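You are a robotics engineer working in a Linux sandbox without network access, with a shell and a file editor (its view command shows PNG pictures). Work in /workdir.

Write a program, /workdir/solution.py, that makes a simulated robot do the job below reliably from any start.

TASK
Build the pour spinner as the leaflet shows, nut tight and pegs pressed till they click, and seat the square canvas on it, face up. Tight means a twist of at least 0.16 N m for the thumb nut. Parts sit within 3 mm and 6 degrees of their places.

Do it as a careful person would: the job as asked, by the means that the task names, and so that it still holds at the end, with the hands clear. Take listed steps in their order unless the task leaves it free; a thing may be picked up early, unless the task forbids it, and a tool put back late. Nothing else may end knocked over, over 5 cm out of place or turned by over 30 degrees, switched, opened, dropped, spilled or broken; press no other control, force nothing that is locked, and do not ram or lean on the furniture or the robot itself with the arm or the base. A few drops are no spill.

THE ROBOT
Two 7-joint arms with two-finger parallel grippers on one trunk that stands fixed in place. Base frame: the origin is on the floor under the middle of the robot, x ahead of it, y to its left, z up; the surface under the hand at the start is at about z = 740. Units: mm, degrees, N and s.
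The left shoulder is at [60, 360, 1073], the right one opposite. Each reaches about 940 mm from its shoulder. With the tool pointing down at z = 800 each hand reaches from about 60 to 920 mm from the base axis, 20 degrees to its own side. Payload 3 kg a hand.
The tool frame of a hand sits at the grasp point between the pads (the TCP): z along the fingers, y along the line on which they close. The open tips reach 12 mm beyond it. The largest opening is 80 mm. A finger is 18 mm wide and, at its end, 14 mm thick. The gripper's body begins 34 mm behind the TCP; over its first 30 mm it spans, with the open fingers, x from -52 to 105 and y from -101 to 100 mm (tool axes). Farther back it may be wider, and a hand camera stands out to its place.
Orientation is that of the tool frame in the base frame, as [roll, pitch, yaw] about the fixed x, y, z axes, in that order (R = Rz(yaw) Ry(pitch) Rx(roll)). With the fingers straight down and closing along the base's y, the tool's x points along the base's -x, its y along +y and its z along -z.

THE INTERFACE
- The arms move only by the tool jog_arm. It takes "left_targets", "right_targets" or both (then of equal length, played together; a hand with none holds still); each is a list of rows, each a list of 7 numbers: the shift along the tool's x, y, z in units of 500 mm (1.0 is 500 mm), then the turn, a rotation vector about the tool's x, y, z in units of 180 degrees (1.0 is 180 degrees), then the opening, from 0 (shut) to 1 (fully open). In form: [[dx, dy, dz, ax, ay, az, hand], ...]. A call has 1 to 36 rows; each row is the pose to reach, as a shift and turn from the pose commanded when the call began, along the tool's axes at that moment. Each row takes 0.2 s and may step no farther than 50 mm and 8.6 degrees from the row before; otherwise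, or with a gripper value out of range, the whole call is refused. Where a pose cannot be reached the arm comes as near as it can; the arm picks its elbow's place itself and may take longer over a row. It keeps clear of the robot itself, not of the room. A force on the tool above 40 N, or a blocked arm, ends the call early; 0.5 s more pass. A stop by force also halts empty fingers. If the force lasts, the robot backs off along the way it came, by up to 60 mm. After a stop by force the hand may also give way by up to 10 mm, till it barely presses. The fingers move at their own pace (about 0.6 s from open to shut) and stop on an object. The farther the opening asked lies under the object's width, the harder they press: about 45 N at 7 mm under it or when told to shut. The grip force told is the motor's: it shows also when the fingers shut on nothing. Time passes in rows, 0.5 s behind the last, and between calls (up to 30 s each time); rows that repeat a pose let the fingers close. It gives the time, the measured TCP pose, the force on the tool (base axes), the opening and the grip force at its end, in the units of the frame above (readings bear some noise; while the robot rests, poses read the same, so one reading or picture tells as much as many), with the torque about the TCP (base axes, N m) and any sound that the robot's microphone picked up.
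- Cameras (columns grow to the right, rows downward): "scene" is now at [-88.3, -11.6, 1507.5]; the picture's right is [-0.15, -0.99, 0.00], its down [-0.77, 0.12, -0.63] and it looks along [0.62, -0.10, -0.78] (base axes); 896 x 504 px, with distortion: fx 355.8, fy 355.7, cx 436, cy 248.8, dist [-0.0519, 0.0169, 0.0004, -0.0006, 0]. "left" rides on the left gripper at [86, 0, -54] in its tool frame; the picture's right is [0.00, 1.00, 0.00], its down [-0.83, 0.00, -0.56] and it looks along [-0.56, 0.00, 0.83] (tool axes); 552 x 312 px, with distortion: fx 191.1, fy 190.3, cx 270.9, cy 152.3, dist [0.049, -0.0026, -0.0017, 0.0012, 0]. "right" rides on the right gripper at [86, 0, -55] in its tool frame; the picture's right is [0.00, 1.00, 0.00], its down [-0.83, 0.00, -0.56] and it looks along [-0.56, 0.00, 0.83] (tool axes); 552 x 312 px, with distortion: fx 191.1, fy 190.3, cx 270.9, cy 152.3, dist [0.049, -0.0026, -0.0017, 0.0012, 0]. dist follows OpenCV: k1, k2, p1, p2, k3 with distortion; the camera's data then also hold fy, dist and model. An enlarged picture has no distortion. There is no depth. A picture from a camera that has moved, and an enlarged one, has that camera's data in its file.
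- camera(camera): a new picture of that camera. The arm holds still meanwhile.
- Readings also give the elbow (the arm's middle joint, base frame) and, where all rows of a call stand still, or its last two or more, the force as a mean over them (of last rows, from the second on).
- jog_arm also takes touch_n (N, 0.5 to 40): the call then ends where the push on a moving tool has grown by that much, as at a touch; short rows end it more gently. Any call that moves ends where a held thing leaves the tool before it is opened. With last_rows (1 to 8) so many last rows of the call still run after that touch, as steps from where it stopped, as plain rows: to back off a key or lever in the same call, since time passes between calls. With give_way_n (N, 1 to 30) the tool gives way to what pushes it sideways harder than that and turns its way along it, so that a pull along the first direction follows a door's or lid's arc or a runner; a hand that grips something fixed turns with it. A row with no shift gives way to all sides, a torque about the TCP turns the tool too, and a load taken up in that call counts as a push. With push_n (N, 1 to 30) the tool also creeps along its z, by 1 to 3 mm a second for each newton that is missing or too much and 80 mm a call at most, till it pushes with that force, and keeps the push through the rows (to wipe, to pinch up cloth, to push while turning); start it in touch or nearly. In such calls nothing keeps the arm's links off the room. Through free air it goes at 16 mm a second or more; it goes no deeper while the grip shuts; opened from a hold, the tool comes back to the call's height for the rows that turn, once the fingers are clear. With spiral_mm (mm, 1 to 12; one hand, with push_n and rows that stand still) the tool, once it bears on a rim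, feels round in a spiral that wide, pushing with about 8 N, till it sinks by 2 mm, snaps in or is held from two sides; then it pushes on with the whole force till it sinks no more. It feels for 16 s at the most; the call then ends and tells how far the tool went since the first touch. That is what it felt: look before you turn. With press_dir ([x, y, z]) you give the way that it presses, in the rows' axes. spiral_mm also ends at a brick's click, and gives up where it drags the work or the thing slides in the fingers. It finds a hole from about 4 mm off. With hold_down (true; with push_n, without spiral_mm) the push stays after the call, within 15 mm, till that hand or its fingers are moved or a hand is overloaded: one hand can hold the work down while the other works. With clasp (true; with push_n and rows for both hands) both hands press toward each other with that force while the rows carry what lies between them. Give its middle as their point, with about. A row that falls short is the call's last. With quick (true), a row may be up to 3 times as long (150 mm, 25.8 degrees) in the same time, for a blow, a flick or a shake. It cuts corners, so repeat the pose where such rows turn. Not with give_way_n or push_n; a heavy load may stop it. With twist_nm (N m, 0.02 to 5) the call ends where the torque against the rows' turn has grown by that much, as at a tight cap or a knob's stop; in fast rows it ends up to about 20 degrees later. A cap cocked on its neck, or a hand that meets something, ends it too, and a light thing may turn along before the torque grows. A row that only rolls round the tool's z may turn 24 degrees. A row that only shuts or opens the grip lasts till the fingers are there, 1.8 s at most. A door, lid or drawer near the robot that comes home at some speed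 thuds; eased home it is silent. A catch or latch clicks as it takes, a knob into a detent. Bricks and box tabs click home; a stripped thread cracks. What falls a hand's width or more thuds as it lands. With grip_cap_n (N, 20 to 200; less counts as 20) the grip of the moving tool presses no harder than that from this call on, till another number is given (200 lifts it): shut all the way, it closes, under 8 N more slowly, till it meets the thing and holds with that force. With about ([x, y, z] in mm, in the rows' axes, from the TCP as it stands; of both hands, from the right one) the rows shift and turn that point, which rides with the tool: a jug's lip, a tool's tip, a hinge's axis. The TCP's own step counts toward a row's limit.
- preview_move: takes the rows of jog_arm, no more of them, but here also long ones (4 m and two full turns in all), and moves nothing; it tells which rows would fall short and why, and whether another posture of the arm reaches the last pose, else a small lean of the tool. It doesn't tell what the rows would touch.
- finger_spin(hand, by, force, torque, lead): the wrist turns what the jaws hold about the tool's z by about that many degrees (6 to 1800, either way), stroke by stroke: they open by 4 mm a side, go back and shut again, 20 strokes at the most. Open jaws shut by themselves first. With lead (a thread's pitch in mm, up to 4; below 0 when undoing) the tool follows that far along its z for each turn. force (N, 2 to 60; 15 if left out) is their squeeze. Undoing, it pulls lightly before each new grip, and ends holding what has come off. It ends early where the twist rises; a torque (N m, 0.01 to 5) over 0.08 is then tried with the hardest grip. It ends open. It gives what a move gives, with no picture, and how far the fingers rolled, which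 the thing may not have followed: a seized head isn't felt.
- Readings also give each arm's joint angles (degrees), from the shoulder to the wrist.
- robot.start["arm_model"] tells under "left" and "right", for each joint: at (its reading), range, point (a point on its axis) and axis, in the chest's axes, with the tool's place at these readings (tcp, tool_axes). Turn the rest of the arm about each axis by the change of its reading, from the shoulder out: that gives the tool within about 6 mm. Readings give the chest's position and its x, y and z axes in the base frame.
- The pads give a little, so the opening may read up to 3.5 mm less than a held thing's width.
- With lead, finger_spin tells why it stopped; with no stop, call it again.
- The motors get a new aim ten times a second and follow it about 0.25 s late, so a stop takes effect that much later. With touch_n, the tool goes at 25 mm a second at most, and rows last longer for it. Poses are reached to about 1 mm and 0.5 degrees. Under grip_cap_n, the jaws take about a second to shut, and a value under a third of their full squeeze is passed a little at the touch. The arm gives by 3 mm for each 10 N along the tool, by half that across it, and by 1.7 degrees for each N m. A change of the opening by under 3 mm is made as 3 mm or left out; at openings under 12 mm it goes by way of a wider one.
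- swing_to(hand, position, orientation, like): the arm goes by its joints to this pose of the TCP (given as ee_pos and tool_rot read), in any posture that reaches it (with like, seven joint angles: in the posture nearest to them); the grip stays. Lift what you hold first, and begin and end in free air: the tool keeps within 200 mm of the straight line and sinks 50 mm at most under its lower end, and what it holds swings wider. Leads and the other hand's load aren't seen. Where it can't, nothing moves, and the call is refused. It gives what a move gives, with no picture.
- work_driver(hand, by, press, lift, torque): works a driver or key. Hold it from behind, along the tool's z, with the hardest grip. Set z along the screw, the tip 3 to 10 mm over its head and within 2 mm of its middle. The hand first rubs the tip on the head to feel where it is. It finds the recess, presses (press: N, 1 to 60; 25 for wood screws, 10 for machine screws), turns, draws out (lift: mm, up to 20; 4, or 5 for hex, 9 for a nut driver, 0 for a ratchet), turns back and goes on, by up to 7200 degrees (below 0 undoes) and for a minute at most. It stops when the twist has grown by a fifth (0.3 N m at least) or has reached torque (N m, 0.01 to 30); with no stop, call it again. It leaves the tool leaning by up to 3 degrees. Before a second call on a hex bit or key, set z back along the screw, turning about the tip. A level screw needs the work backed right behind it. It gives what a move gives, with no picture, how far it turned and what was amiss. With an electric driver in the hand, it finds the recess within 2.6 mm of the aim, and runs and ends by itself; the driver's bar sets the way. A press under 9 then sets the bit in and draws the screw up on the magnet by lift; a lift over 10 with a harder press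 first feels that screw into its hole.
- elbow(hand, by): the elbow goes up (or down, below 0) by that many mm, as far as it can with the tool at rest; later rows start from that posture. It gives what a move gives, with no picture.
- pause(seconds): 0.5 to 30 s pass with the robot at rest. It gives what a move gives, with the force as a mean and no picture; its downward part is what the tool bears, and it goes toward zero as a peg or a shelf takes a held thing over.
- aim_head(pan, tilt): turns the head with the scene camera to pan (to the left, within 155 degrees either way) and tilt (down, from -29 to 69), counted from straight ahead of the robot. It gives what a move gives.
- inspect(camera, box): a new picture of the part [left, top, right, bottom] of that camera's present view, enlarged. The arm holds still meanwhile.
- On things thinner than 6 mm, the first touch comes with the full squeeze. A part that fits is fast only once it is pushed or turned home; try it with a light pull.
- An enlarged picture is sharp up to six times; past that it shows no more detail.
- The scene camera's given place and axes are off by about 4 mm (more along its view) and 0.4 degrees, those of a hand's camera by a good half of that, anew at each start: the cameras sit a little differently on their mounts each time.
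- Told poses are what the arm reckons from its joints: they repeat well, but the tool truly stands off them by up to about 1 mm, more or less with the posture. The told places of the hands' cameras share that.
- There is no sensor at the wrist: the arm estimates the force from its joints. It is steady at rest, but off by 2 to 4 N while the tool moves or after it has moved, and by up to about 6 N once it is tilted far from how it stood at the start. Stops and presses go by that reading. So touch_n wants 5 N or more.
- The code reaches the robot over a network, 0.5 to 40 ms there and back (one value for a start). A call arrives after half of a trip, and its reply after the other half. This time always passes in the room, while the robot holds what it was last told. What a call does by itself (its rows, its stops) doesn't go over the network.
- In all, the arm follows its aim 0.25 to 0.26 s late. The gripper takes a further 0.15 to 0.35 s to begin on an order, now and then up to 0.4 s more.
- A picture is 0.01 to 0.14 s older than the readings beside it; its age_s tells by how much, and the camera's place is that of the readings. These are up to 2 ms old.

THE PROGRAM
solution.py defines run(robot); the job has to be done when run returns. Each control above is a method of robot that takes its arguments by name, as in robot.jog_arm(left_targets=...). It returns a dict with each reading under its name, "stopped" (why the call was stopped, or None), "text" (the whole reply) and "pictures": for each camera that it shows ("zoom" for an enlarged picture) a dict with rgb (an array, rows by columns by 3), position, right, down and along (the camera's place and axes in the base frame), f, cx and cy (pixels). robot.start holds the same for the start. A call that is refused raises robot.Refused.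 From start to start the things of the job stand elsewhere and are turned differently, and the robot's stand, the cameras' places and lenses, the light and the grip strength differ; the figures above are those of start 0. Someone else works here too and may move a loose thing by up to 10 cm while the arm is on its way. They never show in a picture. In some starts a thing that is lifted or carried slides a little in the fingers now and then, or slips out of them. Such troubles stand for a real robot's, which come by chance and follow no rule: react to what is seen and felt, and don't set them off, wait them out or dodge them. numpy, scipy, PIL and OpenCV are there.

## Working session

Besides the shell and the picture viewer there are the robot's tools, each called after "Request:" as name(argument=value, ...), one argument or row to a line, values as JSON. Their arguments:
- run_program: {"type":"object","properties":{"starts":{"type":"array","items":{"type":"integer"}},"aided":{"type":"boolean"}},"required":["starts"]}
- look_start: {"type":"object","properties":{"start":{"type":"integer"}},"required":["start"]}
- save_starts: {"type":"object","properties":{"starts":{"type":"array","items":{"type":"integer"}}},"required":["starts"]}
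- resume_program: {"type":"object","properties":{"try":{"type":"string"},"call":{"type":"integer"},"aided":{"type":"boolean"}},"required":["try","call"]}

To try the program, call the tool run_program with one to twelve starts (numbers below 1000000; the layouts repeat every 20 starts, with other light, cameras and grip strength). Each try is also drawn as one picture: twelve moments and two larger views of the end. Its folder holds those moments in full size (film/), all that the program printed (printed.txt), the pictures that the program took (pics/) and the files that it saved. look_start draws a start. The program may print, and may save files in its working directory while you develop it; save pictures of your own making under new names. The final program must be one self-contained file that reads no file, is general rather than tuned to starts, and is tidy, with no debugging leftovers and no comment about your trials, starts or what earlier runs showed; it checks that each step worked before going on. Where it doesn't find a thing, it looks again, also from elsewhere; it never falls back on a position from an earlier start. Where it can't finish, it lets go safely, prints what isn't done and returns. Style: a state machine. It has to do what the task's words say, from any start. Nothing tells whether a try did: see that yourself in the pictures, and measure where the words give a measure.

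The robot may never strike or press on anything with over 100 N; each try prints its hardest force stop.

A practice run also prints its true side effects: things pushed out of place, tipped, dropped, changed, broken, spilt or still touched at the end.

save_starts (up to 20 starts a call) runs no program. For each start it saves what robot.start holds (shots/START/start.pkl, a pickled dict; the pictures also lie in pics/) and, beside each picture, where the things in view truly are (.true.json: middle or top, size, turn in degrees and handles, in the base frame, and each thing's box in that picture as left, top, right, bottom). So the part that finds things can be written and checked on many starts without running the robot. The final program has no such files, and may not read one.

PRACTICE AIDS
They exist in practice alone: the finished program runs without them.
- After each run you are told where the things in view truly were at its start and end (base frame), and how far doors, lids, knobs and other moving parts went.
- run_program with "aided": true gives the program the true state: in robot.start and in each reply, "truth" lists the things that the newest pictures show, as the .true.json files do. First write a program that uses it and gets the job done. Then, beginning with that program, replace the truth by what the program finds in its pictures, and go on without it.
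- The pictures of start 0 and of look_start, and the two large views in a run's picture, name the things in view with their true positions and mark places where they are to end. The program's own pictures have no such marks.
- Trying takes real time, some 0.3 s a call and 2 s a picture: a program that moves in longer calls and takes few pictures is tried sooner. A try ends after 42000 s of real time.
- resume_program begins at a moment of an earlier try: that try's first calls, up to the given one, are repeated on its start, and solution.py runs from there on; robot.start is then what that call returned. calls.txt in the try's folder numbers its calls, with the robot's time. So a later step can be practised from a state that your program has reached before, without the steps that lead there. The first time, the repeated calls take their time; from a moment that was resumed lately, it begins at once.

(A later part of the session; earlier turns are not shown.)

```bash
cd /workdir && cat src/65_work.py
```

```text
# ------------------------------------------------------------------ moving about and measuring

STEPS = ("ring", "hub", "blue arm", "orange arm", "nut", "peg", "peg", "peg", "peg", "canvas")
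FASTENERS = ("nut", "peg")

# The hand's yaw for fitting each part, which lays the cross out as the leaflet shows it.
FITTING_YAWS = {"ring": 45, "hub": 45, "blue arm": -45, "orange arm": 45, "nut": 135}


def convincing(kind, fit):
    return fit.score > (0.7 if kind in ("hub", "canvas") else 0.75)


def overhead(point):
    """The hand's pose for a picture of something large from above."""
    return Pose(point + (-25, 0, 130), fingers_down(0) @ turn((0, 15, 0)))


class Worker:
    """The robot at its bench. The right arm fits the parts, the left one fetches what the right cannot take.

    Only one arm works at a time. Part is the thing being worked on, grip its pose in the
    tool frame and seat the pose in which it belongs.
    """

    def __init__(self, robot):
        self.robot = robot
        self.head, self.fitter, self.helper = Head(robot), Arm(robot, "right"), Arm(robot, "left")
        self.arms, self.arm = (self.fitter, self.helper), self.fitter
        self.bench = self.part = self.grip = self.seat = None
        self.step = 0
        self.empty_places = []

    def travel(self, goal, opening=None):
        """Takes the working arm to a pose, over all that stands on the bench."""
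        arm = self.arm
        arm.opening = arm.opening if opening is None else min(opening, WIDE_OPEN)
        body = hand_cloud(round(max(arm.width, arm.opening)))
        if arm.held_width:
            body = np.vstack([body, self.grip(self.part.shape.cloud)])
        terrain = self.bench.terrain(self.part if arm.held_width else None)
        path = arm.chain.sweep(arm.aim, goal, 22 if arm.held_width else 36)
        needed = vec(*(pose.p[2] + max(0.0, terrain.lift(pose(body), 22) + 14) for pose in path))
        needed = np.max([needed, np.append(needed[1:], 0), np.append(0, needed[:-1])], axis=0)
        heights = np.minimum(np.maximum.accumulate(needed), np.maximum.accumulate(needed[::-1])[::-1])
        arm.move(*map(Pose.at_height, path, heights), goal, step=28 if arm.held_width else 45)
        arm.settle()

    def park(self):
        self.travel(self.arm.parking)
        self.arm.straighten()

    def use(self, arm):
        if arm is not self.arm:
            self.park()
            self.arm = arm

    def withdraw(self, height=HOVER):
        self.arm.move(self.arm.aim.raised(height), step=20)

    def ease_up(self, height):
        """Lifts a part that may be caught on something. Tells whether it came free."""
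        return self.arm.feel(self.arm.aim.raised(height), step=2.5, force=9) < 3

    def swing(self, degrees):
        """Leads the cross round with the hand."""
        axis, start = self.bench.base.pose.p, self.arm.aim
        angles = np.linspace(0, degrees, 2 + int(abs(degrees) / 1.5))
        self.arm.follow([start.turned(turn(UP * angle), axis) for angle in angles[1:]], 4)
        self.follow_swing(degrees)

    def follow_swing(self, degrees):
        self.bench.spin(degrees)
        self.seat = self.seat.turned(turn(UP * degrees), self.bench.base.pose.p)

    def turn_cross(self, degrees):
        """Sets the fingers astride an arm of the cross and turns it."""
        self.use(self.fitter)
        arm, axis = self.arm, self.bench.base.pose.p
        easy = arm.chain.easy_yaw(axis) - degrees / 2
        yaw = easy + wrap(self.bench.cross[0].pose.yaw - easy, 180)
        astride = Pose(axis + UP * SEATS["nut"] - 55 * heading(yaw), fingers_down(yaw))
        self.travel(astride.raised(35), WIDTHS["blue arm"] + JAW_PLAY)
        if arm.feel(astride, step=4) > 3:
            raise Trouble("the fingers met something at the cross")
        arm.jog([arm.aim] * 4, WIDTHS["blue arm"] + np.linspace(JAW_PLAY, 2.5, 4))
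        self.swing(degrees)
        arm.settle()
        self.withdraw()

    def drift(self):
        """How far the fitted parts have turned from where the leaflet shows them."""
        return next((wrap(thing.pose.yaw - FITTING_YAWS[kind], period) for kind, period in (("blue arm", 180), ("hub", 90))
                     for thing in self.bench.fitted if thing.kind == kind), 0)

    def free_seats(self, kind):
        """Where a part of a kind can go, turned as the hand is to hold it."""
        axis, drift = self.bench.base.pose.p + UP * SEATS[kind], self.drift()
        if kind == "canvas":
            return [level(axis, 90 + wrap(drift, 90))]
        if kind != "peg":
            return [level(axis, FITTING_YAWS[kind] + (kind != "nut") * drift)]
        studs = [level(axis + STUD_REACH * heading(yaw + drift), wrap(yaw + drift - 90, 180) + 90)
                 for yaw in (45, 135, 225, 315)]
        return [stud for stud in studs if all(norm(stud.p - thing.pose.p) > 20 for thing in self.bench.fitted)]

    def holding_at(self, height):
        """The hand's pose that holds the part square over its seat, with its underside at a height over the bench."""
        tool = self.seat.at_height(self.bench.z + height) @ self.grip.inv()
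        spin = wrap(self.seat.yaw - hand_yaw(tool))
        if self.part.kind in ("hub", *ARMS):
            spin = 90 * round(spin / 90)
        return tool.turned(turn(UP * spin), self.seat.p)

    def height_held(self):
        return (self.arm.pose @ self.grip).p[2] - self.bench.z

    def lower_to(self, height):
        """Lowers the held part till its underside is at a height or it meets something."""
        self.arm.feel(self.arm.aim.raised(height - self.height_held()), step=2.5)
        self.part.pose = self.arm.pose @ self.grip

    # -------------------------------------------------------------- looking

    def look_at(self, points, margin):
        """An enlarged picture by the working hand, which knows what the fitted parts hide."""
        view = self.arm.look_at(points, margin)
        view.cover.add(shape_of(self.bench.fitted), Pose(), edges=False)
        return view

    def look_round(self, point, radius):
        """Enlarged pictures of a place from all the sides that the nearer hand can get to."""
        self.use(min(self.arms, key=lambda arm: norm(arm.chain.shoulder - point) + 200 * (arm is self.helper)))
        arm, terrain, views = self.arm, self.bench.terrain(), []
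        for yaw in arm.chain.easy_yaw(point) + vec(-135, -65, 0, 65, 135):
            pose = Pose(point + UP * (60 + radius) - 0.7 * radius * heading(yaw), fingers_down(yaw))
            pose = pose.raised(max(0.0, terrain.lift(pose(hand_cloud(WIDE_OPEN)), 22) + 14))
            if reach_cost(arm, arm.joints, pose, terrain)[1] is not None:
                self.travel(pose, WIDE_OPEN)
                views.append(self.look_at(point + radius * vec(*product((-0.7, 0.7), repeat=3)), 35))
        return views

    def vantages(self, base):
        """High places from which the hands overlook the bench."""
        places = ((self.helper, -120, 330, 0), (self.helper, 40, 260, -60), (self.fitter, -60, -250, 0),
                  (self.fitter, -20, 0, 20))
        for arm, ahead, left, yaw in places:
            out = (base + (ahead, left, 0) - arm.chain.shoulder) * (1, 1, 0)
            place = arm.chain.shoulder + unit(out) * min(norm(out), 680)
            yield arm, Pose(place, fingers_down(yaw) @ turn((0, 20, 0))).at_height(base[2] + 320)

    def overlook(self, base):
        """From parking: wide pictures by both hands. The fitter stays over the base."""
        views = []
        for arm, pose in self.vantages(base):
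            if arm is not self.arm:
                self.arm.move(self.arm.parking)
                self.arm = arm
            arm.opening = WIDE_OPEN / 2
            arm.move(pose)
            arm.settle()
            if not arm.calibrated:
                arm.calibrate()
            views.append(arm.look_wide())
        return views

    def work_area(self):
        corners = [self.bench.base.pose.p + (ahead, left, 0) for ahead in (-380, 200) for left in (-430, 380)]
        return self.head.look_at(np.array(corners), 0)

    def worth_a_look(self, place):
        return all(norm((place - empty)[:2]) > 15 for empty in self.empty_places)

    def take_stock(self, views):
        """Lists the parts on the bare bench anew; later pictures make up for what the first does not show."""
        bench, loose = self.bench, self.bench.stock("canvas")
        for kind, count in Counter(STEPS[self.step:-1]).items():
            found, lookalikes = [], bench.lookalikes(kind)
            for view in views:
                def wanted(place, eye=view.pose.p):
                    return (place[0] < bench.base.pose.p[0] + 200 and self.worth_a_look(place)
                            and not lookalikes.hides(place[None], eye)[0])

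                for fit in find_parts(view, kind, bench.z, wanted) if len(found) < count else []:
                    thing = Thing(kind, fit.pose)
                    if all(norm(thing.middle - other.middle) > 18 for other in found):
                        found.append(thing)
            loose += found[:count]
        bench.loose = loose

    def locate(self, part, view):
        """The exact pose of a part that should lie on the bare bench under the hand, or None."""
        seen = find_parts(view, part.kind, self.bench.z, lambda place: norm(place - part.middle) < 25)
        guesses = [fit.pose for fit in seen] + around(part.pose, 6)
        fit = refine_any(part.shape, guesses, [view], ON_SUPPORT, reach=4)
        return fit.pose if fit.score > max(0.66, 1.5 - colour_share(view, part.kind, fit.pose)) else None

    def measure_base(self):
        base, views = self.bench.base, []
        pose = base.pose
        for yaw in (0, 90):
            self.travel(Pose(pose.p + UP * 130, fingers_down(yaw)))
            views.append(self.look_at(pose(base.shape.corners), 10))
            pose = refine(base.shape, pose, views, ROUND_ON_SUPPORT, reach=6).pose
            views.append(self.look_at(pose([UP * 60, UP * SPINDLE_TOP]), 12))
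        fit = refine(base.shape, pose, views, UNTURNED)
        if fit.score < 0.5:
            raise Trouble("the base does not show clearly")
        return fit.pose.p

    def measure_cross(self, views):
        """Follows the fitted parts round, as far as they have turned on the spindle.

        Their edges tell the turn but for quarter turns, which their colours decide.
        """
        fitted, axis = self.bench.fitted, self.bench.base.pose
        rotor = shape_of(fitted, axis)

        def likeness(yaw):
            return sum(np.sum(2 * colour_hits(view, thing.kind, thing.pose.turned(turn(UP * yaw), axis.p)) - 1)
                       for view, thing in product(views, fitted) if thing.kind not in GREY_KINDS) - abs(wrap(yaw)) / 6

        guesses = [level(axis.p, yaw) for yaw in sorted(range(-44, 45, 4), key=abs)]
        fit = refine_any(rotor, guesses, views, ON_PIN, enough=0.6, reach=4)
        yaw = max((fit.pose.yaw + quarter for quarter in (0, 90, -90, 180)), key=likeness)
        fit = refine_any(rotor, around(level(axis.p, yaw), 3), views, (3, 3, 0.1, 0.3, 0.3, 10))
        if fit.score < 0.45:
            raise Trouble("the spinner does not show clearly")
        self.bench.spin(fit.pose.yaw)
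        middle = fit.pose(UP * SEATS["peg"])
        if norm((middle - axis.p)[:2]) > 1.8:
            self.bench.move_base(middle)

    def look_at_cross(self):
        view = self.arm.look_at(shape_of(self.bench.fitted).corners, 25)
        if self.arm.held_width:
            view.cover.add(self.part.shape, self.arm.pose @ self.grip, edges=False)
        self.measure_cross([view])

    def measure_spinner(self):
        """With an empty hand: sees whether the base has been shifted, and how the cross is turned."""
        self.use(self.fitter)
        bench, base = self.bench, self.bench.base
        self.travel(overhead(base.pose.p + UP * 50), WIDE_OPEN)
        guesses = around(base.pose, 8) + [find_flat(self.arm.look_wide(), "base", bench.z).pose]
        fit = refine_any(base.shape, guesses, [self.arm.look_at(base.corners, 40)], ROUND_ON_SUPPORT, reach=6)
        shifted = norm(fit.pose.p - base.pose.p) > 2.5
        if shifted:
            bench.move_base(fit.pose.p)
        if len(bench.fitted) > 1:
            self.look_at_cross()
        if shifted:
            bench.move_base(self.measure_base())

    def calibrate_head(self):
        axis = self.bench.base.pose
        rotor = shape_of(self.bench.fitted, axis)
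        view = self.head.look_at(axis(rotor.corners), 15)
        self.head.agree(refine_any(rotor, around(axis, 2.5), [view], (20, 20, 5, 0.01, 0.01, 20), reach=2).pose, axis)

    def measure_grip(self, view):
        """Sees how the part sits in the fingers now, for it may have slid. Tells whether it shows clearly."""
        tool, shape = self.arm.pose, self.part.shape
        fit = refine(shape, tool @ self.grip, [view], (5, 0.5, 0.05, 0.05, 0.05, 0.3), tool.R)
        if fit.score < 0.85:
            guesses = [tool @ Pose((along, 0, down), turn((0, pitch, 0))) @ self.grip
                       for along, down, pitch in product((-6, 0, 6), (0, 2.5, 5), (-12, 0, 12))]
            slid = refine_any(shape, guesses, [view], (9, 0.5, 9, 0.3, 15, 0.3), axes=tool.R)
            fit = slid if slid.score > fit.score + 0.08 else fit
        self.grip = tool.inv() @ fit.pose
        view.cover.add(shape, fit.pose, edges=False)
        return convincing(self.part.kind, fit)

    def measure_pin(self, view):
        """Moves the seat onto the spindle or stud as it shows beside the held part. Tells whether it does."""
        carriers = self.bench.cross if self.part.kind == "peg" else [self.bench.base]
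        carrier = min(carriers, key=lambda thing: abs(thing.pose.inv()(self.seat.p)[1]))
        view.cover.add(shape_of(thing for thing in self.bench.fitted if thing is not carrier), Pose(), edges=False)
        fit = refine_any(carrier.shape, around(carrier.pose, 2.5), [view], (2, 2, 0.02, 0.02, 0.02, 1.5), reach=2)
        if fit.score > 0.6:
            self.seat = fit.pose @ carrier.pose.inv() @ self.seat
        return fit.score > 0.6

    def measure_canvas(self, freedom):
        canvas = self.part
        self.travel(overhead(canvas.middle), WIDE_OPEN)
        view = self.arm.look_at(canvas.corners, 20)
        fit = refine_any(canvas.shape, around(canvas.pose, 10), [view], freedom, enough=0.8, reach=8)
        if not convincing("canvas", fit):
            raise Trouble("the canvas is not where it was")
        canvas.pose = fit.pose
```

```bash
cd /workdir && sed -n 1,280p src/70_job.py
```

```text
# ------------------------------------------------------------------ the job

PALM_DEPTH, SAME_GRASP = 34.0, 20.0
NUT_TORQUES = (0.27, 0.27, 0.27, 0.24, 0.22, 0.2, 0.2, 0.2)
GRIPPED_PRESS, FULL_PRESS, ROUND_SPIKE = 22, 33, 13.0
AIM_SPREAD = (0, 0, -0.4, 0.4, 0, -0.8, 0.8)
MOVES_PER_STEP = 120


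class State(Enum):
    SURVEY = auto()
    NEXT_STEP = auto()
    APPROACH = auto()
    GRASP = auto()
    SET_DOWN = auto()
    OFFER = auto()
    INSERT = auto()
    SCREW_DOWN = auto()
    PRESS_HOME = auto()
    LIFT_OFF = auto()
    LET_GO = auto()
    CHECK = auto()
    REFASTEN = auto()
    TAKE_CANVAS = auto()
    SEAT_CANVAS = auto()
    CHECK_CANVAS = auto()
    RECOVER = auto()
    REVIEW = auto()
    SEARCH = auto()
    EXAMINE = auto()
    MAKE_ROOM = auto()
    FINISH = auto()
    DONE = auto()


class Builder(Worker):
    """The state machine. Each state is the method of the same name, and returns the state to go on with."""

    def __init__(self, robot):
        super().__init__(robot)
        self.plan = self.trouble = None
        self.moves, self.misses, self.fastened = 0, 0, False
        self.shifted, self.clues, self.failed_grasps = [], [], []

    def run(self, state=State.SURVEY):
        while state is not State.DONE:
            self.moves += 1
            if self.moves > MOVES_PER_STEP:
                state = State.FINISH
            try:
                state = getattr(self, state.name.lower())()
            except (Trouble, self.robot.Refused) as trouble:
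                self.trouble, state = trouble, State.RECOVER

    # -------------------------------------------------------------- taking a part

    def survey(self):
        for arm in self.arms:
            arm.move(arm.aim.at_height(arm.parking.p[2]), arm.parking)
        for pan in (None, -25, 10):
            if pan is not None:
                self.robot.aim_head(pan=pan, tilt=48)
            seen = find_flat(self.head.look_wide(), "base", BENCH_GUESS)
            if seen.score > 0.7:
                break
        else:
            raise Trouble("the base is not to be seen")
        views = self.overlook(seen.pose.p)
        self.bench = Bench(level(refine(SHAPES["base"], seen.pose, views[-1:], ROUND_ON_SUPPORT, reach=20).pose.p))
        base = level(self.measure_base())
        self.head.agree(level(seen.pose.p), base)
        self.bench = bench = Bench(base)
        self.park()
        views.insert(0, self.work_area())
        heights = carve_heights(views, bench.z)
        leaflet = refine(SHAPES["leaflet"], find_leaflet(heights, base).pose, views, ON_SUPPORT, reach=10).pose
        canvas = find_flat(views[0], "canvas", bench.z + REST_TOP).pose
        canvas = refine(SHAPES["canvas"], canvas, views, ON_SUPPORT, reach=6).pose
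        bench.leaflet, bench.rest = Thing("leaflet", leaflet), Thing("rest", canvas.at_height(bench.z))
        bench.loose.append(Thing("canvas", canvas))
        self.take_stock(views)
        bench.set_clutter(heights)
        return State.NEXT_STEP

    def in_the_way(self):
        """Small parts that the finished cross would keep the hand from."""
        base = self.bench.base.pose.p
        cross = [Thing("blue arm", level(base + UP * SEATS["canvas"], yaw)) for yaw in (45, -45)]
        return [part for part in self.bench.loose
                if part.kind in FASTENERS and part not in self.shifted and norm(part.middle - base) < 215
                and all(cost > 1 for cost, *_ in Planner(self.bench, part, self.fitter, cross).grasps())]

    def choose(self, part):
        """Plans a grasp. It favours the one that the hand hovers over, and shuns those that were tried in vain."""
        def dislike(grasp):
            elsewhere = max(grasp.raised(HOVER).gap(self.arm.aim)) > SAME_GRASP
            return 4 * elsewhere + 8 * sum(max(grasp.gap(tried)) < SAME_GRASP for tried in self.failed_grasps)

        shift = part.stray or part.kind != STEPS[self.step]
        return Planner(self.bench, part, self.fitter).plan(self.arms, shift, dislike)

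    def next_step(self):
        if self.step == len(STEPS):
            return State.FINISH
        kind = STEPS[self.step]
        parts = (kind == "blue arm" and self.in_the_way()) or self.bench.stock(kind)
        if not parts:
            return State.SEARCH
        if kind == "canvas":
            self.part = parts[0]
            return State.TAKE_CANVAS

        def effort(part):
            plan = self.choose(part)
            return (not part.stray, part.pose.tilt > 4, plan.cost) if plan else (math.inf,)

        self.part = min(parts, key=effort)
        return State.APPROACH

    def approach(self):
        """Hovers over the part and looks at it again, for it may have been moved."""
        part = self.part
        self.plan = first = self.choose(part)
        if first is None:
            return State.MAKE_ROOM if part.stray else self.doubt(part)
        self.use(first.arm)
        self.travel(first.grasp.raised(HOVER), first.width + JAW_PLAY)
        view = self.look_at(part.corners, 18)
        something_there = colour_share(view, part.kind, part.pose) > 0.4
        if part.stray:
            return State.GRASP
        pose = self.locate(part, view)
        if pose is None and something_there:
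            return self.doubt(part)
        if pose is None:
            self.empty_places.append(part.middle)
            return State.SEARCH
        part.pose = pose
        self.plan = self.choose(part)
        if self.plan and self.plan.arm is self.arm and max(self.plan.grasp.gap(first.grasp)) < SAME_GRASP:
            return State.GRASP
        self.failed_grasps.append(first.grasp)
        return State.APPROACH

    def grasp(self):
        arm, part, grasp, width = self.arm, self.part, self.plan.grasp, self.plan.width
        self.failed_grasps.append(grasp)
        arm.opening = min(width + JAW_PLAY, WIDE_OPEN)
        arm.move(grasp.raised(HOVER), grasp.raised(32), step=15)
        if arm.feel(grasp, step=3 if part.stray else 5, force=8) > 3 + 2 * part.stray:
            raise Trouble("the fingers met something on their way down")
        arm.grip(*((width / 3, width + 8) if part.stray else (width - 5, width + 3)))
        self.failed_grasps.pop()
        self.grip, self.fastened = Pose(arm.pose.p, grasp.R).inv() @ part.pose, False
        if not part.stray:
            self.withdraw()
        elif not self.ease_up(HOVER):
            raise Trouble(f"the {part.kind} is caught")
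        return State.OFFER if self.plan.release is None else State.SET_DOWN

    def set_down(self):
        """Sets the held part down in the open, as upright as can be, or lays the canvas back on its rest."""
        arm, part, bench = self.arm, self.part, self.bench
        if part.kind == "canvas":
            self.lay_canvas(edges_of(bench.rest.pose.raised(REST_TOP), arm), bench.rest.corners, bench.terrain(part))
            return State.NEXT_STEP
        _, release = Planner(bench, part, self.fitter).release(arm, arm.joints, arm.aim, self.grip, round(arm.width))
        if release is None:
            raise Trouble("there is no room to set the part down")
        self.travel(release.raised(26))
        arm.feel(release, step=3)
        part.pose, part.stray = arm.pose @ self.grip, False
        arm.open(round(arm.width) + 2 * JAW_PLAY, rows=3)
        if part.pose.tilt < 35:
            part.pose = level(part.pose.p, part.pose.yaw).at_height(bench.z)
        self.withdraw()
        self.shifted.append(part)
        return State.NEXT_STEP if part.corners[:, 2].min() < bench.z + 10 else State.SEARCH

    # -------------------------------------------------------------- fitting it

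    @property
    def pin_top(self):
        return SEATS["peg"] + STUD_HEIGHT if self.part.kind == "peg" else SPINDLE_TOP

    def offer(self):
        """Holds the part over its pin, and measures both."""
        kind, taken = self.part.kind, self.grip
        if kind in ("peg", *ARMS):
            self.seat = self.free_seats(kind)[0]
            self.travel(self.holding_at(self.pin_top + 22) @ Pose((0, 45 * (kind == "blue arm"), 0)))
            self.look_at_cross()
        self.seat = self.free_seats(kind)[0]
        self.travel(self.holding_at(self.pin_top + 22))
        held = (self.arm.pose @ self.grip)(self.part.shape.corners.clip(-35, 35))
        view = self.arm.look_at(np.vstack([held, self.seat.at_height(self.bench.z + SPINDLE_SHOULDER).p]), 14)
        if not self.measure_grip(view) or taken.gap(self.grip)[1] > (4 if kind in FASTENERS else 12):
            return State.SET_DOWN
        if kind in FASTENERS and not self.measure_pin(view) and kind == "peg":
            return self.missed()
        return State.INSERT

    def missed(self):
        self.misses += 1
        if self.misses % 4 == 0:
            raise Trouble(f"the {self.part.kind} does not find its pin")
        return State.OFFER

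    def insert(self):
        """Leads the part onto its pin. The palm keeps the ring from being led home; it slides the last bit."""
        arm, kind = self.arm, self.part.kind
        aside = Pose((AIM_SPREAD[self.misses % len(AIM_SPREAD)], 0, 0))
        arm.home_in(self.holding_at(self.pin_top + 1.2) @ aside, self.grip.p, 0.25 if kind in FASTENERS else 0.45)
        arm.heard = ""
        depth = max(SEATS[kind] - 1, SPINDLE_TOP + 2.5 - PALM_DEPTH - self.grip.p[2])
        self.lower_to(depth)
        if kind == "peg":
            return State.PRESS_HOME
        entered = SPINDLE_TOP - 2 if kind == "nut" else depth + 3.5
        for radius in (2.5, 2.5, 3.5, 2.5):
            if self.height_held() > entered:
                arm.rub(radius)
                self.lower_to(depth)
        if self.height_held() > entered:
            return State.LIFT_OFF
        return State.SCREW_DOWN if kind == "nut" else State.LET_GO

    def screw_down(self):
        """The nut is tight when the twist rises at the thread's end. An earlier rise has to come twice in a row."""
        turned, rose_before = 0.0, False
        for torque in NUT_TORQUES:
            rolled, rose = self.arm.spin(1800, force=15, torque=torque)
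            turned += rolled
            if self.height_held() < SEATS["nut"] - 6:
                break
            if rose and (rose_before or turned > THREAD_DEGREES):
                self.fastened = True
                return State.LET_GO
            rose_before = rose
        raise Trouble("the nut did not come tight")

    def press_home(self):
        """Pushes the peg till it is heard to snap in. The cross tips a little, and the hand leans with it."""
        arm, axis, start = self.arm, self.bench.base.pose.p, self.arm.aim
        lean = turn(2.0 * unit(np.cross(UP, self.seat.p - axis)))
        limit = GRIPPED_PRESS if arm.held_width else FULL_PRESS
        arm.jog([start.turned(lean, self.seat.p).raised(-3)] * 2)
        for _ in range(14):
            snapped = "snap" in arm.heard
            arm.jog([arm.aim.raised(-depth) for depth in (1, 2, 2.5 + 1.5 * snapped)])
            beside_hole = arm.force[2] > 9 and self.height_held() > SEATS["peg"] + 1.5
            if snapped or beside_hole or arm.stopped or norm(arm.force) > limit:
                break
        arm.follow([start], 3)
        self.fastened = "snap" in arm.heard
        if not self.fastened:
            return State.LIFT_OFF if beside_hole and arm.held_width else State.LET_GO
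        arm.follow([self.holding_at(SEATS["peg"])], 2)
        self.swing(-wrap(bearing(self.seat.p - axis) - 45, 90))
        return State.LET_GO

    def lift_off(self):
        """Takes the part back up, to aim anew. One that holds on to its pin is left there."""
        self.arm.jog([self.arm.aim.raised(3)])
        if not self.ease_up(self.pin_top + 8 - self.height_held()):
            self.arm.jog([self.arm.aim.raised(-4)])
            return State.LET_GO
        self.arm.settle()
        return self.missed()

    def let_go(self):
        self.part.pose = self.arm.pose @ self.grip
        self.arm.open(WIDTHS[self.part.kind] + JAW_PLAY)
        self.withdraw(self.bench.z + 135 - self.arm.aim.p[2])
        self.arm.settle()
        return State.CHECK

    def check(self):
        """Looks whether the part sits on its pin, and how high. The spinner may have swung meanwhile."""
```

```bash
cd /workdir && sed -n 280,530p src/70_job.py
```

```text
        """Looks whether the part sits on its pin, and how high. The spinner may have swung meanwhile."""
        part, axis = self.part, self.bench.base.pose.p
        seat = level(self.seat.p, part.pose.yaw)
        view = self.look_at(seat(part.shape.corners), 12)
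        guesses = [seat.turned(turn(UP * swung), axis).raised(rise)
                   for rise, swung in product(range(0, 16, 3), (0, -2, 2, -4, 4, -6, 6))]
        fit = refine_any(part.shape, guesses, [view], ON_PIN, enough=0.7)
        if part.kind == "peg" and fit.score > 0.5:
            self.follow_swing(wrap(bearing(fit.pose.p - axis) - bearing(seat.p - axis)))
        offset = fit.pose.p - self.seat.p
        if fit.score < 0.5 or norm(offset[:2]) > 2.5 or colour_share(view, part.kind, fit.pose) < 0.5:
            raise Trouble(f"the {part.kind} does not sit on its pin")
        part.pose, home = level(fit.pose.p, fit.pose.yaw), offset[2] < 2.5
        if part.kind in FASTENERS and not (home and self.fastened):
            return State.REFASTEN
        if not home:
            part.stray = True
            return State.APPROACH
        part.pose = level(self.seat.p, fit.pose.yaw)
        return self.step_done()

    def refasten(self):
        """Returns to a part that is on its pin but not fast: round the nut, or onto the shoulder of the peg."""
        arm, is_nut, height = self.arm, self.part.kind == "nut", self.part.pose.p[2] - self.bench.z
        self.seat = level(self.part.pose.p, self.seat.yaw).at_height(self.seat.p[2])
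        self.grip = Pose(UP * (FINGERTIP + (2 if is_nut else PEG_BODY)), fingers_down(0)).inv()
        self.travel(self.holding_at(height + 25), WIDTHS["nut"] + JAW_PLAY if is_nut else ROUND_SPIKE)
        arm.home_in(self.holding_at(height + 14), self.grip.p, 0.45)
        arm.heard = ""
        self.lower_to(height if is_nut else SEATS["peg"] - 1)
        if is_nut and self.fastened:
            arm.spin(-720, force=30)
        return State.SCREW_DOWN if is_nut else State.PRESS_HOME

    def step_done(self):
        self.bench.loose.remove(self.part)
        self.bench.fitted.append(self.part)
        self.step, self.moves, self.misses, self.fastened = self.step + 1, 0, 0, False
        self.empty_places, self.failed_grasps = [], []
        return State.NEXT_STEP

    # -------------------------------------------------------------- the canvas

    def take_canvas(self):
        """A canvas that has strayed from its rest is laid back on it first, so that the cross can be seen."""
        bench, canvas = self.bench, self.part
        if not canvas.stray:
            self.measure_spinner()
            if abs(wrap(self.drift(), 90)) > 5:
                self.turn_cross(-wrap(self.drift(), 90))
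                return State.TAKE_CANVAS
            self.measure_canvas(ON_SUPPORT)
        options = [Scoop(cost + abs(along - 9) / 5 + flip / 15 + DETOUR_COST * (arm is self.helper),
                         arm, frame, edge_hold(along, flip + 180 * (arm is self.helper)))
                   for arm in self.arms for cost, frame in edges_of(canvas.pose, arm)
                   for along, flip in product((9, -9, 34, -34, 62, -62), (0, 180))]
        self.plan = way = plan_scoop(options, (canvas if canvas.stray else bench.rest).corners, bench.terrain(canvas))
        self.use(way.arm)
        arm = self.arm
        self.travel(way.beside.raised(30), WIDE_OPEN)
        if not canvas.stray:
            self.calibrate_head()
        if arm.feel(way.beside, way.under, step=5, force=10) > 3 or arm.feel(way.pinch, step=5, force=12) > 3:
            raise Trouble("the hand met something at the canvas")
        arm.jog([arm.aim] * 8, np.linspace(WIDE_OPEN, CANVAS_THICKNESS + 2, 8))
        arm.grip(CANVAS_THICKNESS - 5, CANVAS_THICKNESS + 3)
        self.grip = way.hold.inv()
        self.withdraw(30)
        fit_to_seat = not canvas.stray and arm is self.fitter and abs(way.hold.p[1]) < 40
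        return State.SEAT_CANVAS if fit_to_seat else State.SET_DOWN

    def lay_canvas(self, places, support, terrain):
        """Lays the canvas down, far side first, in the handiest of several poses that each come with a cost."""
        arm, canvas, hold = self.arm, self.part, self.plan.hold
        way = plan_scoop([Scoop(cost, arm, frame, hold) for cost, frame in places], support, terrain)
        tipped = way.pinch @ hold.inv()
        self.travel(tipped.raised(22) @ self.grip.inv())
        canvas.pose = arm.pose @ self.grip
        views = [arm.look_wide(), self.head.look_at(canvas.corners, 25)]
        guesses = [arm.pose @ Pose(UP * out, turn((0, twist, 0))) @ self.grip
                   for twist, out in product((0, -4, 4, -8, 8, -14, 14), (4, 10))]
        fit = refine_any(canvas.shape, guesses, views, (9, 1.5, 9, 2, 9, 1), axes=arm.pose.R, reach=6)
        self.grip = arm.pose.inv() @ fit.pose
        pinch = tipped @ self.grip.inv()
        arm.move(pinch.raised(13), step=8)
        arm.settle()
        arm.feel(pinch.raised(11), pinch, step=2, force=5)
        arm.open(WIDE_OPEN, rows=10)
        canvas.pose, canvas.stray = way.canvas, False
        arm.feel(way.under, way.beside, step=5, force=10)
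        self.withdraw(40)

    def seat_canvas(self):
        self.seat = self.free_seats("canvas")[0]
        pegs = shape_of(thing for thing in self.bench.fitted if thing.kind == "peg")
        self.lay_canvas([(0, self.seat)], pegs.corners, self.bench.ground(self.part))
        return State.CHECK_CANVAS

    def check_canvas(self):
        """The canvas lies level and low enough only with all four pegs in the corners of its frame."""
        self.use(self.fitter)
        self.measure_canvas(ANYWHERE)
        if norm(self.part.pose.p - self.seat.p) < 3 and self.part.pose.tilt < 1.5:
            return self.step_done()
        self.part.stray = True
        return State.TAKE_CANVAS

    # -------------------------------------------------------------- setbacks and the end

    def free_hand(self):
        """Opens the hand and draws it back along its fingers, then up."""
        arm = self.arm
        at_canvas = angle_between(arm.aim.R[:, 2], -UP) > CAMERA_UP + 3
        arm.open(WIDE_OPEN if at_canvas else round(arm.width) + 4 + JAW_PLAY * bool(arm.held_width))
        arm.settle()
        arm.feel(arm.aim @ Pose(-UP * (35 if at_canvas else 2)), step=5, force=12)
        self.withdraw(max(0.0, self.bench.z + 135 - arm.aim.p[2]))

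    def recover(self):
        if self.bench is None or self.bench.rest is None:
            return State.SURVEY
        if self.arm.held_width and self.ease_up(20):
            self.set_down()
        else:
            self.free_hand()
        return State.REVIEW

    def review(self):
        """After a setback, neither the spinner nor the part need be where they were."""
        if STEPS[self.step:] == ("canvas",):
            self.bench.loose.clear()
            return State.SEARCH
        self.measure_spinner()
        return self.doubt(self.part) if self.part in self.bench.loose and self.bench.rides(self.part) else State.SEARCH

    def doubt(self, part):
        self.bench.loose.remove(part)
        self.clues = [(part.kind, part.middle)]
        return State.EXAMINE

    def missing(self):
        return [kind for kind, count in Counter(STEPS[self.step:]).items() if len(self.bench.stock(kind)) < count]

    def search(self):
        """Looks with the head, then with both hands, and at last for a part's colour and in the hidden corners."""
        bench, base = self.bench, self.bench.base.pose.p
        self.withdraw(max(0.0, bench.z + 220 - self.arm.aim.p[2]))
        self.park()
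        views = [self.work_area()]
        self.take_stock(views)
        if self.missing():
            views += self.overlook(base)
            self.take_stock(views)
        if not self.missing():
            return State.NEXT_STEP
        kind = self.missing()[0]
        bulk = Bulk(views, kind, bench.lookalikes(kind), vec(*PLAN_START, bench.z + 6), vec(*PLAN_END, bench.z + 120), 6)
        corners = [base + 70 * heading(yaw) + UP * 20 for yaw in range(0, 360, 90)]
        corners += [bench.rest.pose(70 * heading(yaw) + UP * 12) for yaw in range(0, 360, 90)]
        self.clues = [(kind, place) for place in bulk.clumps(bench.vacant)[:4] + corners if self.worth_a_look(place)]
        if self.clues:
            return State.EXAMINE
        self.trouble = f"a {kind} is not to be found"
        self.moves += MOVES_PER_STEP // 3
        self.empty_places.clear()
        return State.NEXT_STEP

    def examine(self):
        """Looks from all sides at a place where a part may lie askew."""
        bench, (kind, place) = self.bench, self.clues.pop(0)
        radius = SHAPES[kind].radius
        views = self.look_round(place, radius)
        low, high = place - (radius + 45), place + (radius + 45)
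        bulk = Bulk(views, kind, bench.lookalikes(kind), vec(*low[:2], bench.z - 3), high, 2 + radius / 50)
        fit = best_fit(map(bulk.fit, bulk.clumps(bench.vacant)[:2]))
        if fit.score < (0.5 if kind in GREY_KINDS else 0.35):
            self.empty_places.append(place)
            return State.EXAMINE if self.clues else State.SEARCH
        self.part = part = Thing(kind, fit.pose, stray=True)
        bench.loose.append(part)
        if kind in ("ring", "canvas") and part.pose.tilt > 90:
            part.pose = part.pose.turned(turn(180 * part.pose.R[:, 0]), part.middle)
        for seat in self.free_seats(kind) if kind == STEPS[self.step] else []:
            if norm((part.pose.p - seat.p)[:2]) < 4 and abs(part.pose.p[2] - seat.p[2]) < 15 and part.pose.tilt < 8:
                return self.check_again(seat)
        if kind == "canvas":
            part.stray = part.pose.tilt > 2 or abs(part.pose.p[2] - bench.z - REST_TOP) > 3
            for view in views:
                view.cover = shape_of([part])
            with suppress(Trouble):
                self.measure_cross(views)
        return State.NEXT_STEP

    def check_again(self, seat):
        self.seat = seat
        if self.part.kind == "canvas":
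            return State.CHECK_CANVAS
        self.use(self.fitter)
        self.travel(Pose(seat.p, fingers_down(seat.yaw)).at_height(self.bench.z + 135))
        return State.CHECK

    def make_room(self):
        """For a part that the hand cannot get round: turns the cross, or pushes the part or the canvas away."""
        bench, part = self.bench, self.part
        offset = part.middle - bench.base.pose.p
        if bench.cross and norm(offset[:2]) < 150:
            angle = wrap(bearing(offset) - bench.cross[0].pose.yaw - 45, 90)
            if abs(angle) > 8 and offset[2] < SEATS["blue arm"]:
                self.turn_cross(angle)
                return State.APPROACH
        stroke = Planner(bench, part, self.fitter).stroke(self.arms, map(heading, range(0, 360, 20)), 50)
        for canvas in bench.stock("canvas"):
            across = bench.rest.pose.R[:, 1]
            way = across * np.sign((bench.rest.pose.p - part.middle) @ across)
            length = REST_HALF_WIDTH - 11 - (canvas.pose.p - bench.rest.pose.p) @ way
            if stroke is None and length > 8 and norm(part.middle - canvas.middle) < CANVAS_HALF + 60:
                stroke, part = Planner(bench, canvas, self.fitter).stroke(self.arms, [way], length), canvas
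        if stroke is None:
            self.trouble = f"the hand cannot get at a {self.part.kind}"
            self.shifted.append(self.part)
            self.moves += MOVES_PER_STEP // 4
            return State.SEARCH if self.part.kind == STEPS[self.step] else State.NEXT_STEP
        self.use(stroke.arm)
        self.travel(stroke.start.raised(30), 0)
        self.arm.feel(stroke.start, stroke.end, step=4, force=8)
        part.pose = part.pose.shifted((self.arm.pose.p - stroke.start.p) * (0.9, 0.9, 0))
        self.withdraw()
        return State.REVIEW

    def finish(self):
        if self.step < len(STEPS):
            print(f"Not fitted: {', '.join(STEPS[self.step:])}. Last trouble: {self.trouble}.")
        for last_move in (self.put_back, self.lower_and_open, self.park) if self.bench else ():
            with suppress(Trouble, self.robot.Refused):
                last_move()
        return State.DONE

    def put_back(self):
        if self.arm.held_width:
            self.recover()

    def lower_and_open(self):
        if self.arm.held_width:
            self.arm.feel(self.arm.aim.at_height(self.bench.z))
            self.free_hand()


def run(robot):
    Builder(robot).run()
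```

```bash
cd /workdir && cat dev/b9.py; echo ------; cat dev/base.py; echo ------; cat dev/drop.py; echo -----; cat dev/build.py; echo ----; cat dev/ed.py; ls dev; nproc
```

```text
exec(open('/workdir/dev/base.py').read())
import re
NAMES={'ring':'thrust ring','hub':'slotted hub','blue arm':'blue spinner arm','orange arm':'orange spinner arm','nut':'thumb nut','peg':'canvas peg','canvas':'square canvas'}
_c={}
def exam(run,n,off=0):
    if run not in _c: _c.clear(); _c[run]=calls(run)
    C=_c[run]; b=ck(run,n,'examine'); L=open(glob.glob(f'/workdir/runs/{run}*/dev.txt')[0]).read()
    e=int(re.search(r'\[%d\] == examine.*?\[(\d+)\]    clumps'%n,L,re.S)[1]); views=[]; T={}
    for k in range(n+1,e+1):
        name,kw,r=C[k-off]
        for A in b.arms:
            if A.name+'_ee_pos' in r: A.read(r)
            if kw.get('camera')==A.name:
                v=A.view_of(r['pictures']['zoom']); v.cover.add(shape_of(b.bench.fitted),Pose(),edges=False); views.append(v)
                T.update({tuple(t['centre']):t for t in r['truth'] if t['name']==NAMES[b.clues[0][0]]})
    return b,views,list(T.values())
if __name__=='__main__':
    ims=[]
    for run,n in (('022_start63',54),('022_start62',230),('022_start62',144)):
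        b,V,T=exam(run,n); k=b.clues[0][0]; print(k,b.clues[0][1],[(t['centre'],t['yaw'],t['tilt']) for t in T])
        for v in V[:3]:
            im=v.rgb.copy(); m=v.mask(k)>0; im[m&~ndimage.binary_erosion(m)]=(0,255,0); ims.append(im)
    grid(ims,3)
------
import glob, pickle, json, sys, time
for _f in sorted(glob.glob('/workdir/src/*.py')): exec(compile(open(_f).read(),_f,'exec'))
np.set_printoptions(precision=2,suppress=True,linewidth=170)
def truth(s):
    seen={}
    for f in glob.glob(f'/workdir/shots/{s%20}/pics/*.true.json'):
        for t in json.load(open(f))['things']: seen[(t['name'],tuple(t['centre']))]=t
    return list(seen.values())
def grid(ims,cols,f='/workdir/pics/m.png'):
    h=max(i.shape[0] for i in ims); w=max(i.shape[1] for i in ims)
    ims=[cv2.copyMakeBorder(np.ascontiguousarray(i if i.ndim==3 else np.dstack([i]*3)).astype(np.uint8),0,h-i.shape[0],0,w-i.shape[1],0) for i in ims]
    while len(ims)%cols: ims.append(ims[0]*0)
    cv2.imwrite(f,np.vstack([np.hstack(ims[i:i+cols]) for i in range(0,len(ims),cols)])[...,::-1])
def calls(run):
    out=[]
    with open(glob.glob(f'/workdir/runs/{run}*/calls.pkl')[0],'rb') as f:
        while True:
            try: out.append(pickle.load(f))
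            except EOFError: return out
def fmt(P): return 'None' if P is None else f'{P.p.round(2)} rv{turn_of(P.R).round(1)}'
class _R: pass
def hand_views(run,mount,side='right',start=None):
    C=calls(run); r=_R(); r.start=start or C[0][2]; A=Arm(r,side); A.mount=Pose(mount,A.mount.R); out={}
    for n,(name,kw,rep) in enumerate(C):
        if isinstance(rep,str) or n==0: continue
        if side+'_ee_pos' in rep: A.read(rep)
        if kw.get('camera')==side:
            v=A.view_of(list(rep['pictures'].values())[0]); v.tool=A.pose; v.w=A.width; out[n]=v
    return out
def draw(v,*items,z=1.5):
    im=cv2.resize(v.rgb,None,fx=z,fy=z,interpolation=cv2.INTER_CUBIC)
    for (sh,P),c in zip(items,[(0,255,0),(255,0,255),(255,255,0),(0,255,255)]*4):
        pts=P(sh.outline(P.inv()(v.pose.p))[0]); pts=pts[~v.cover.hides(pts,v.pose.p,-.8)]
        for u in (v.project(pts)+.5)*z-.5:
            if 0<=u[0]<im.shape[1]-1 and 0<=u[1]<im.shape[0]-1: im[int(round(u[1])),int(round(u[0]))]=c
    return im
def hmap(H,z=1): return cv2.resize(cv2.applyColorMap((np.sqrt(np.clip(H/270,0,1))*255).astype(np.uint8)[::-1,::-1].copy(),cv2.COLORMAP_TURBO)[...,::-1],None,fx=z,fy=z,interpolation=0)
def ck(run,n,state=None):
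    import zlib
    src=open('/workdir/dev/hooks2.py').read(); exec(src[src.index('def _unflat'):src.index('def _save')],globals())
    with open(glob.glob(f'/workdir/runs/{run}*/ck.pkl')[0],'rb') as f:
        while True:
            c=pickle.load(f)
            if c[0]==n and state in (None,c[1]): return _unflat(pickle.loads(zlib.decompress(c[2])),{})
------

_SHOW, _ABORT = 0, 45
_P = dict(ring=.5, hub=.6, nut=.5, peg=.22, canvas=0); _P['blue arm'] = _P['orange arm'] = .6
def _before(b, state):
    rng = np.random.default_rng(int(np.asarray(b.robot.start['pictures']['scene']['rgb']).sum()) if 'scene' in b.robot.start.get('pictures', {}) else globals().get('_SEED', 1))
    due, count = [None], Counter()
    grip0, jog0 = Arm.grip, Arm.jog
    def grip(self, *a):
        grip0(self, *a); kind = b.part.kind
        due[0] = rng.uniform(1, 5) if rng.random() < _P[kind] * .5 ** count[b.step, kind] else None
    def jog(self, poses, openings=None, **o):
        if self.held_width and due[0] is not None and not o:
            k = max(0, int(due[0] / .2))
            if k < len(poses) + 2:
                due[0] = None; count[b.step, b.part.kind] += 1
                rows = (list(poses) + [poses[-1]] * 6)[:k + 4][:36]; w = self.held_width; self.held_width = None
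                jog0(self, rows, [0] * (len(rows) - 4) + [w + 12] * 4)
                if b.part.kind == 'canvas': jog0(self, [self.aim] * 2, [60, 60])
                jog0(self, [self.aim], [0]); log('INJECTED', b.part.kind, self.pose.p)
                raise Trouble('the part slipped out of the fingers')
            due[0] -= .2 * len(poses) + .5
        return jog0(self, poses, openings, **o)
    Arm.grip, Arm.jog = grip, jog
    return state
-----
"""build.py [final | RUN CALL [STATE]] [+extra.py]"""
import sys, glob, pickle, base64
args=[a for a in sys.argv[1:] if not a.startswith('+')]; extra=[a[1:] for a in sys.argv[1:] if a.startswith('+')]
src=''.join(open(f).read() for f in sorted(glob.glob('/workdir/src/*.py')))
if args!=['final']:
    src+=open('/workdir/dev/hooks.py').read()+open('/workdir/dev/hooks2.py').read()
    if args:
        cks=[]
        with open(glob.glob(f'/workdir/runs/{args[0]}*/ck.pkl')[0],'rb') as f:
            while True:
                try: cks.append(pickle.load(f))
                except EOFError: break
        n,name,blob=[c for c in cks if c[0]==int(args[1]) and (len(args)<3 or c[1]==args[2])][0]
        src+=f'\n_RESUME = ({n}, {name!r}, {base64.b64encode(blob)!r})\n'; print('resume at',n,name,len(blob))
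    for e in extra: src+=open(e).read()
compile(src,'solution.py','exec'); open('/workdir/solution.py','w').write(src)
----
def sub(f,a,b):
    f='/workdir/src/'+f if '/' not in f else f
    s=open(f).read(); assert s.count(a)==1,(f,a,s.count(a)); open(f,'w').write(s.replace(a,b))
def between(f,a,b,new):
    f='/workdir/src/'+f if '/' not in f else f
    s=open(f).read(); i=s.index(a); j=s.index(b,i+1) if b else len(s); open(f,'w').write(s[:i]+new+s[j:])
H0.pkl
a1.py
a2.py
a3.py
a4.py
a5.py
a6.py
a7.py
a8.py
a9.py
b1.py
b2.py
b3.py
b4.py
b5.py
b6.py
b7.py
b8.py
b9.py
base.py
build.py
drop.py
e1.py
ed.py
ex3.py
exp.sh
hooks.py
hooks2.py
lib0.py
m1.py
m2.py
m3.py
meas.py
mont.py
nut.py
pegs.pkl
pm.py
pp.py
sl.py
sm.py
src_v1
t1.py
t2.py
t3.py
t4.py
t5.py
t6.py
t7.py
t8.py
tr.sh
x1.py
2
```

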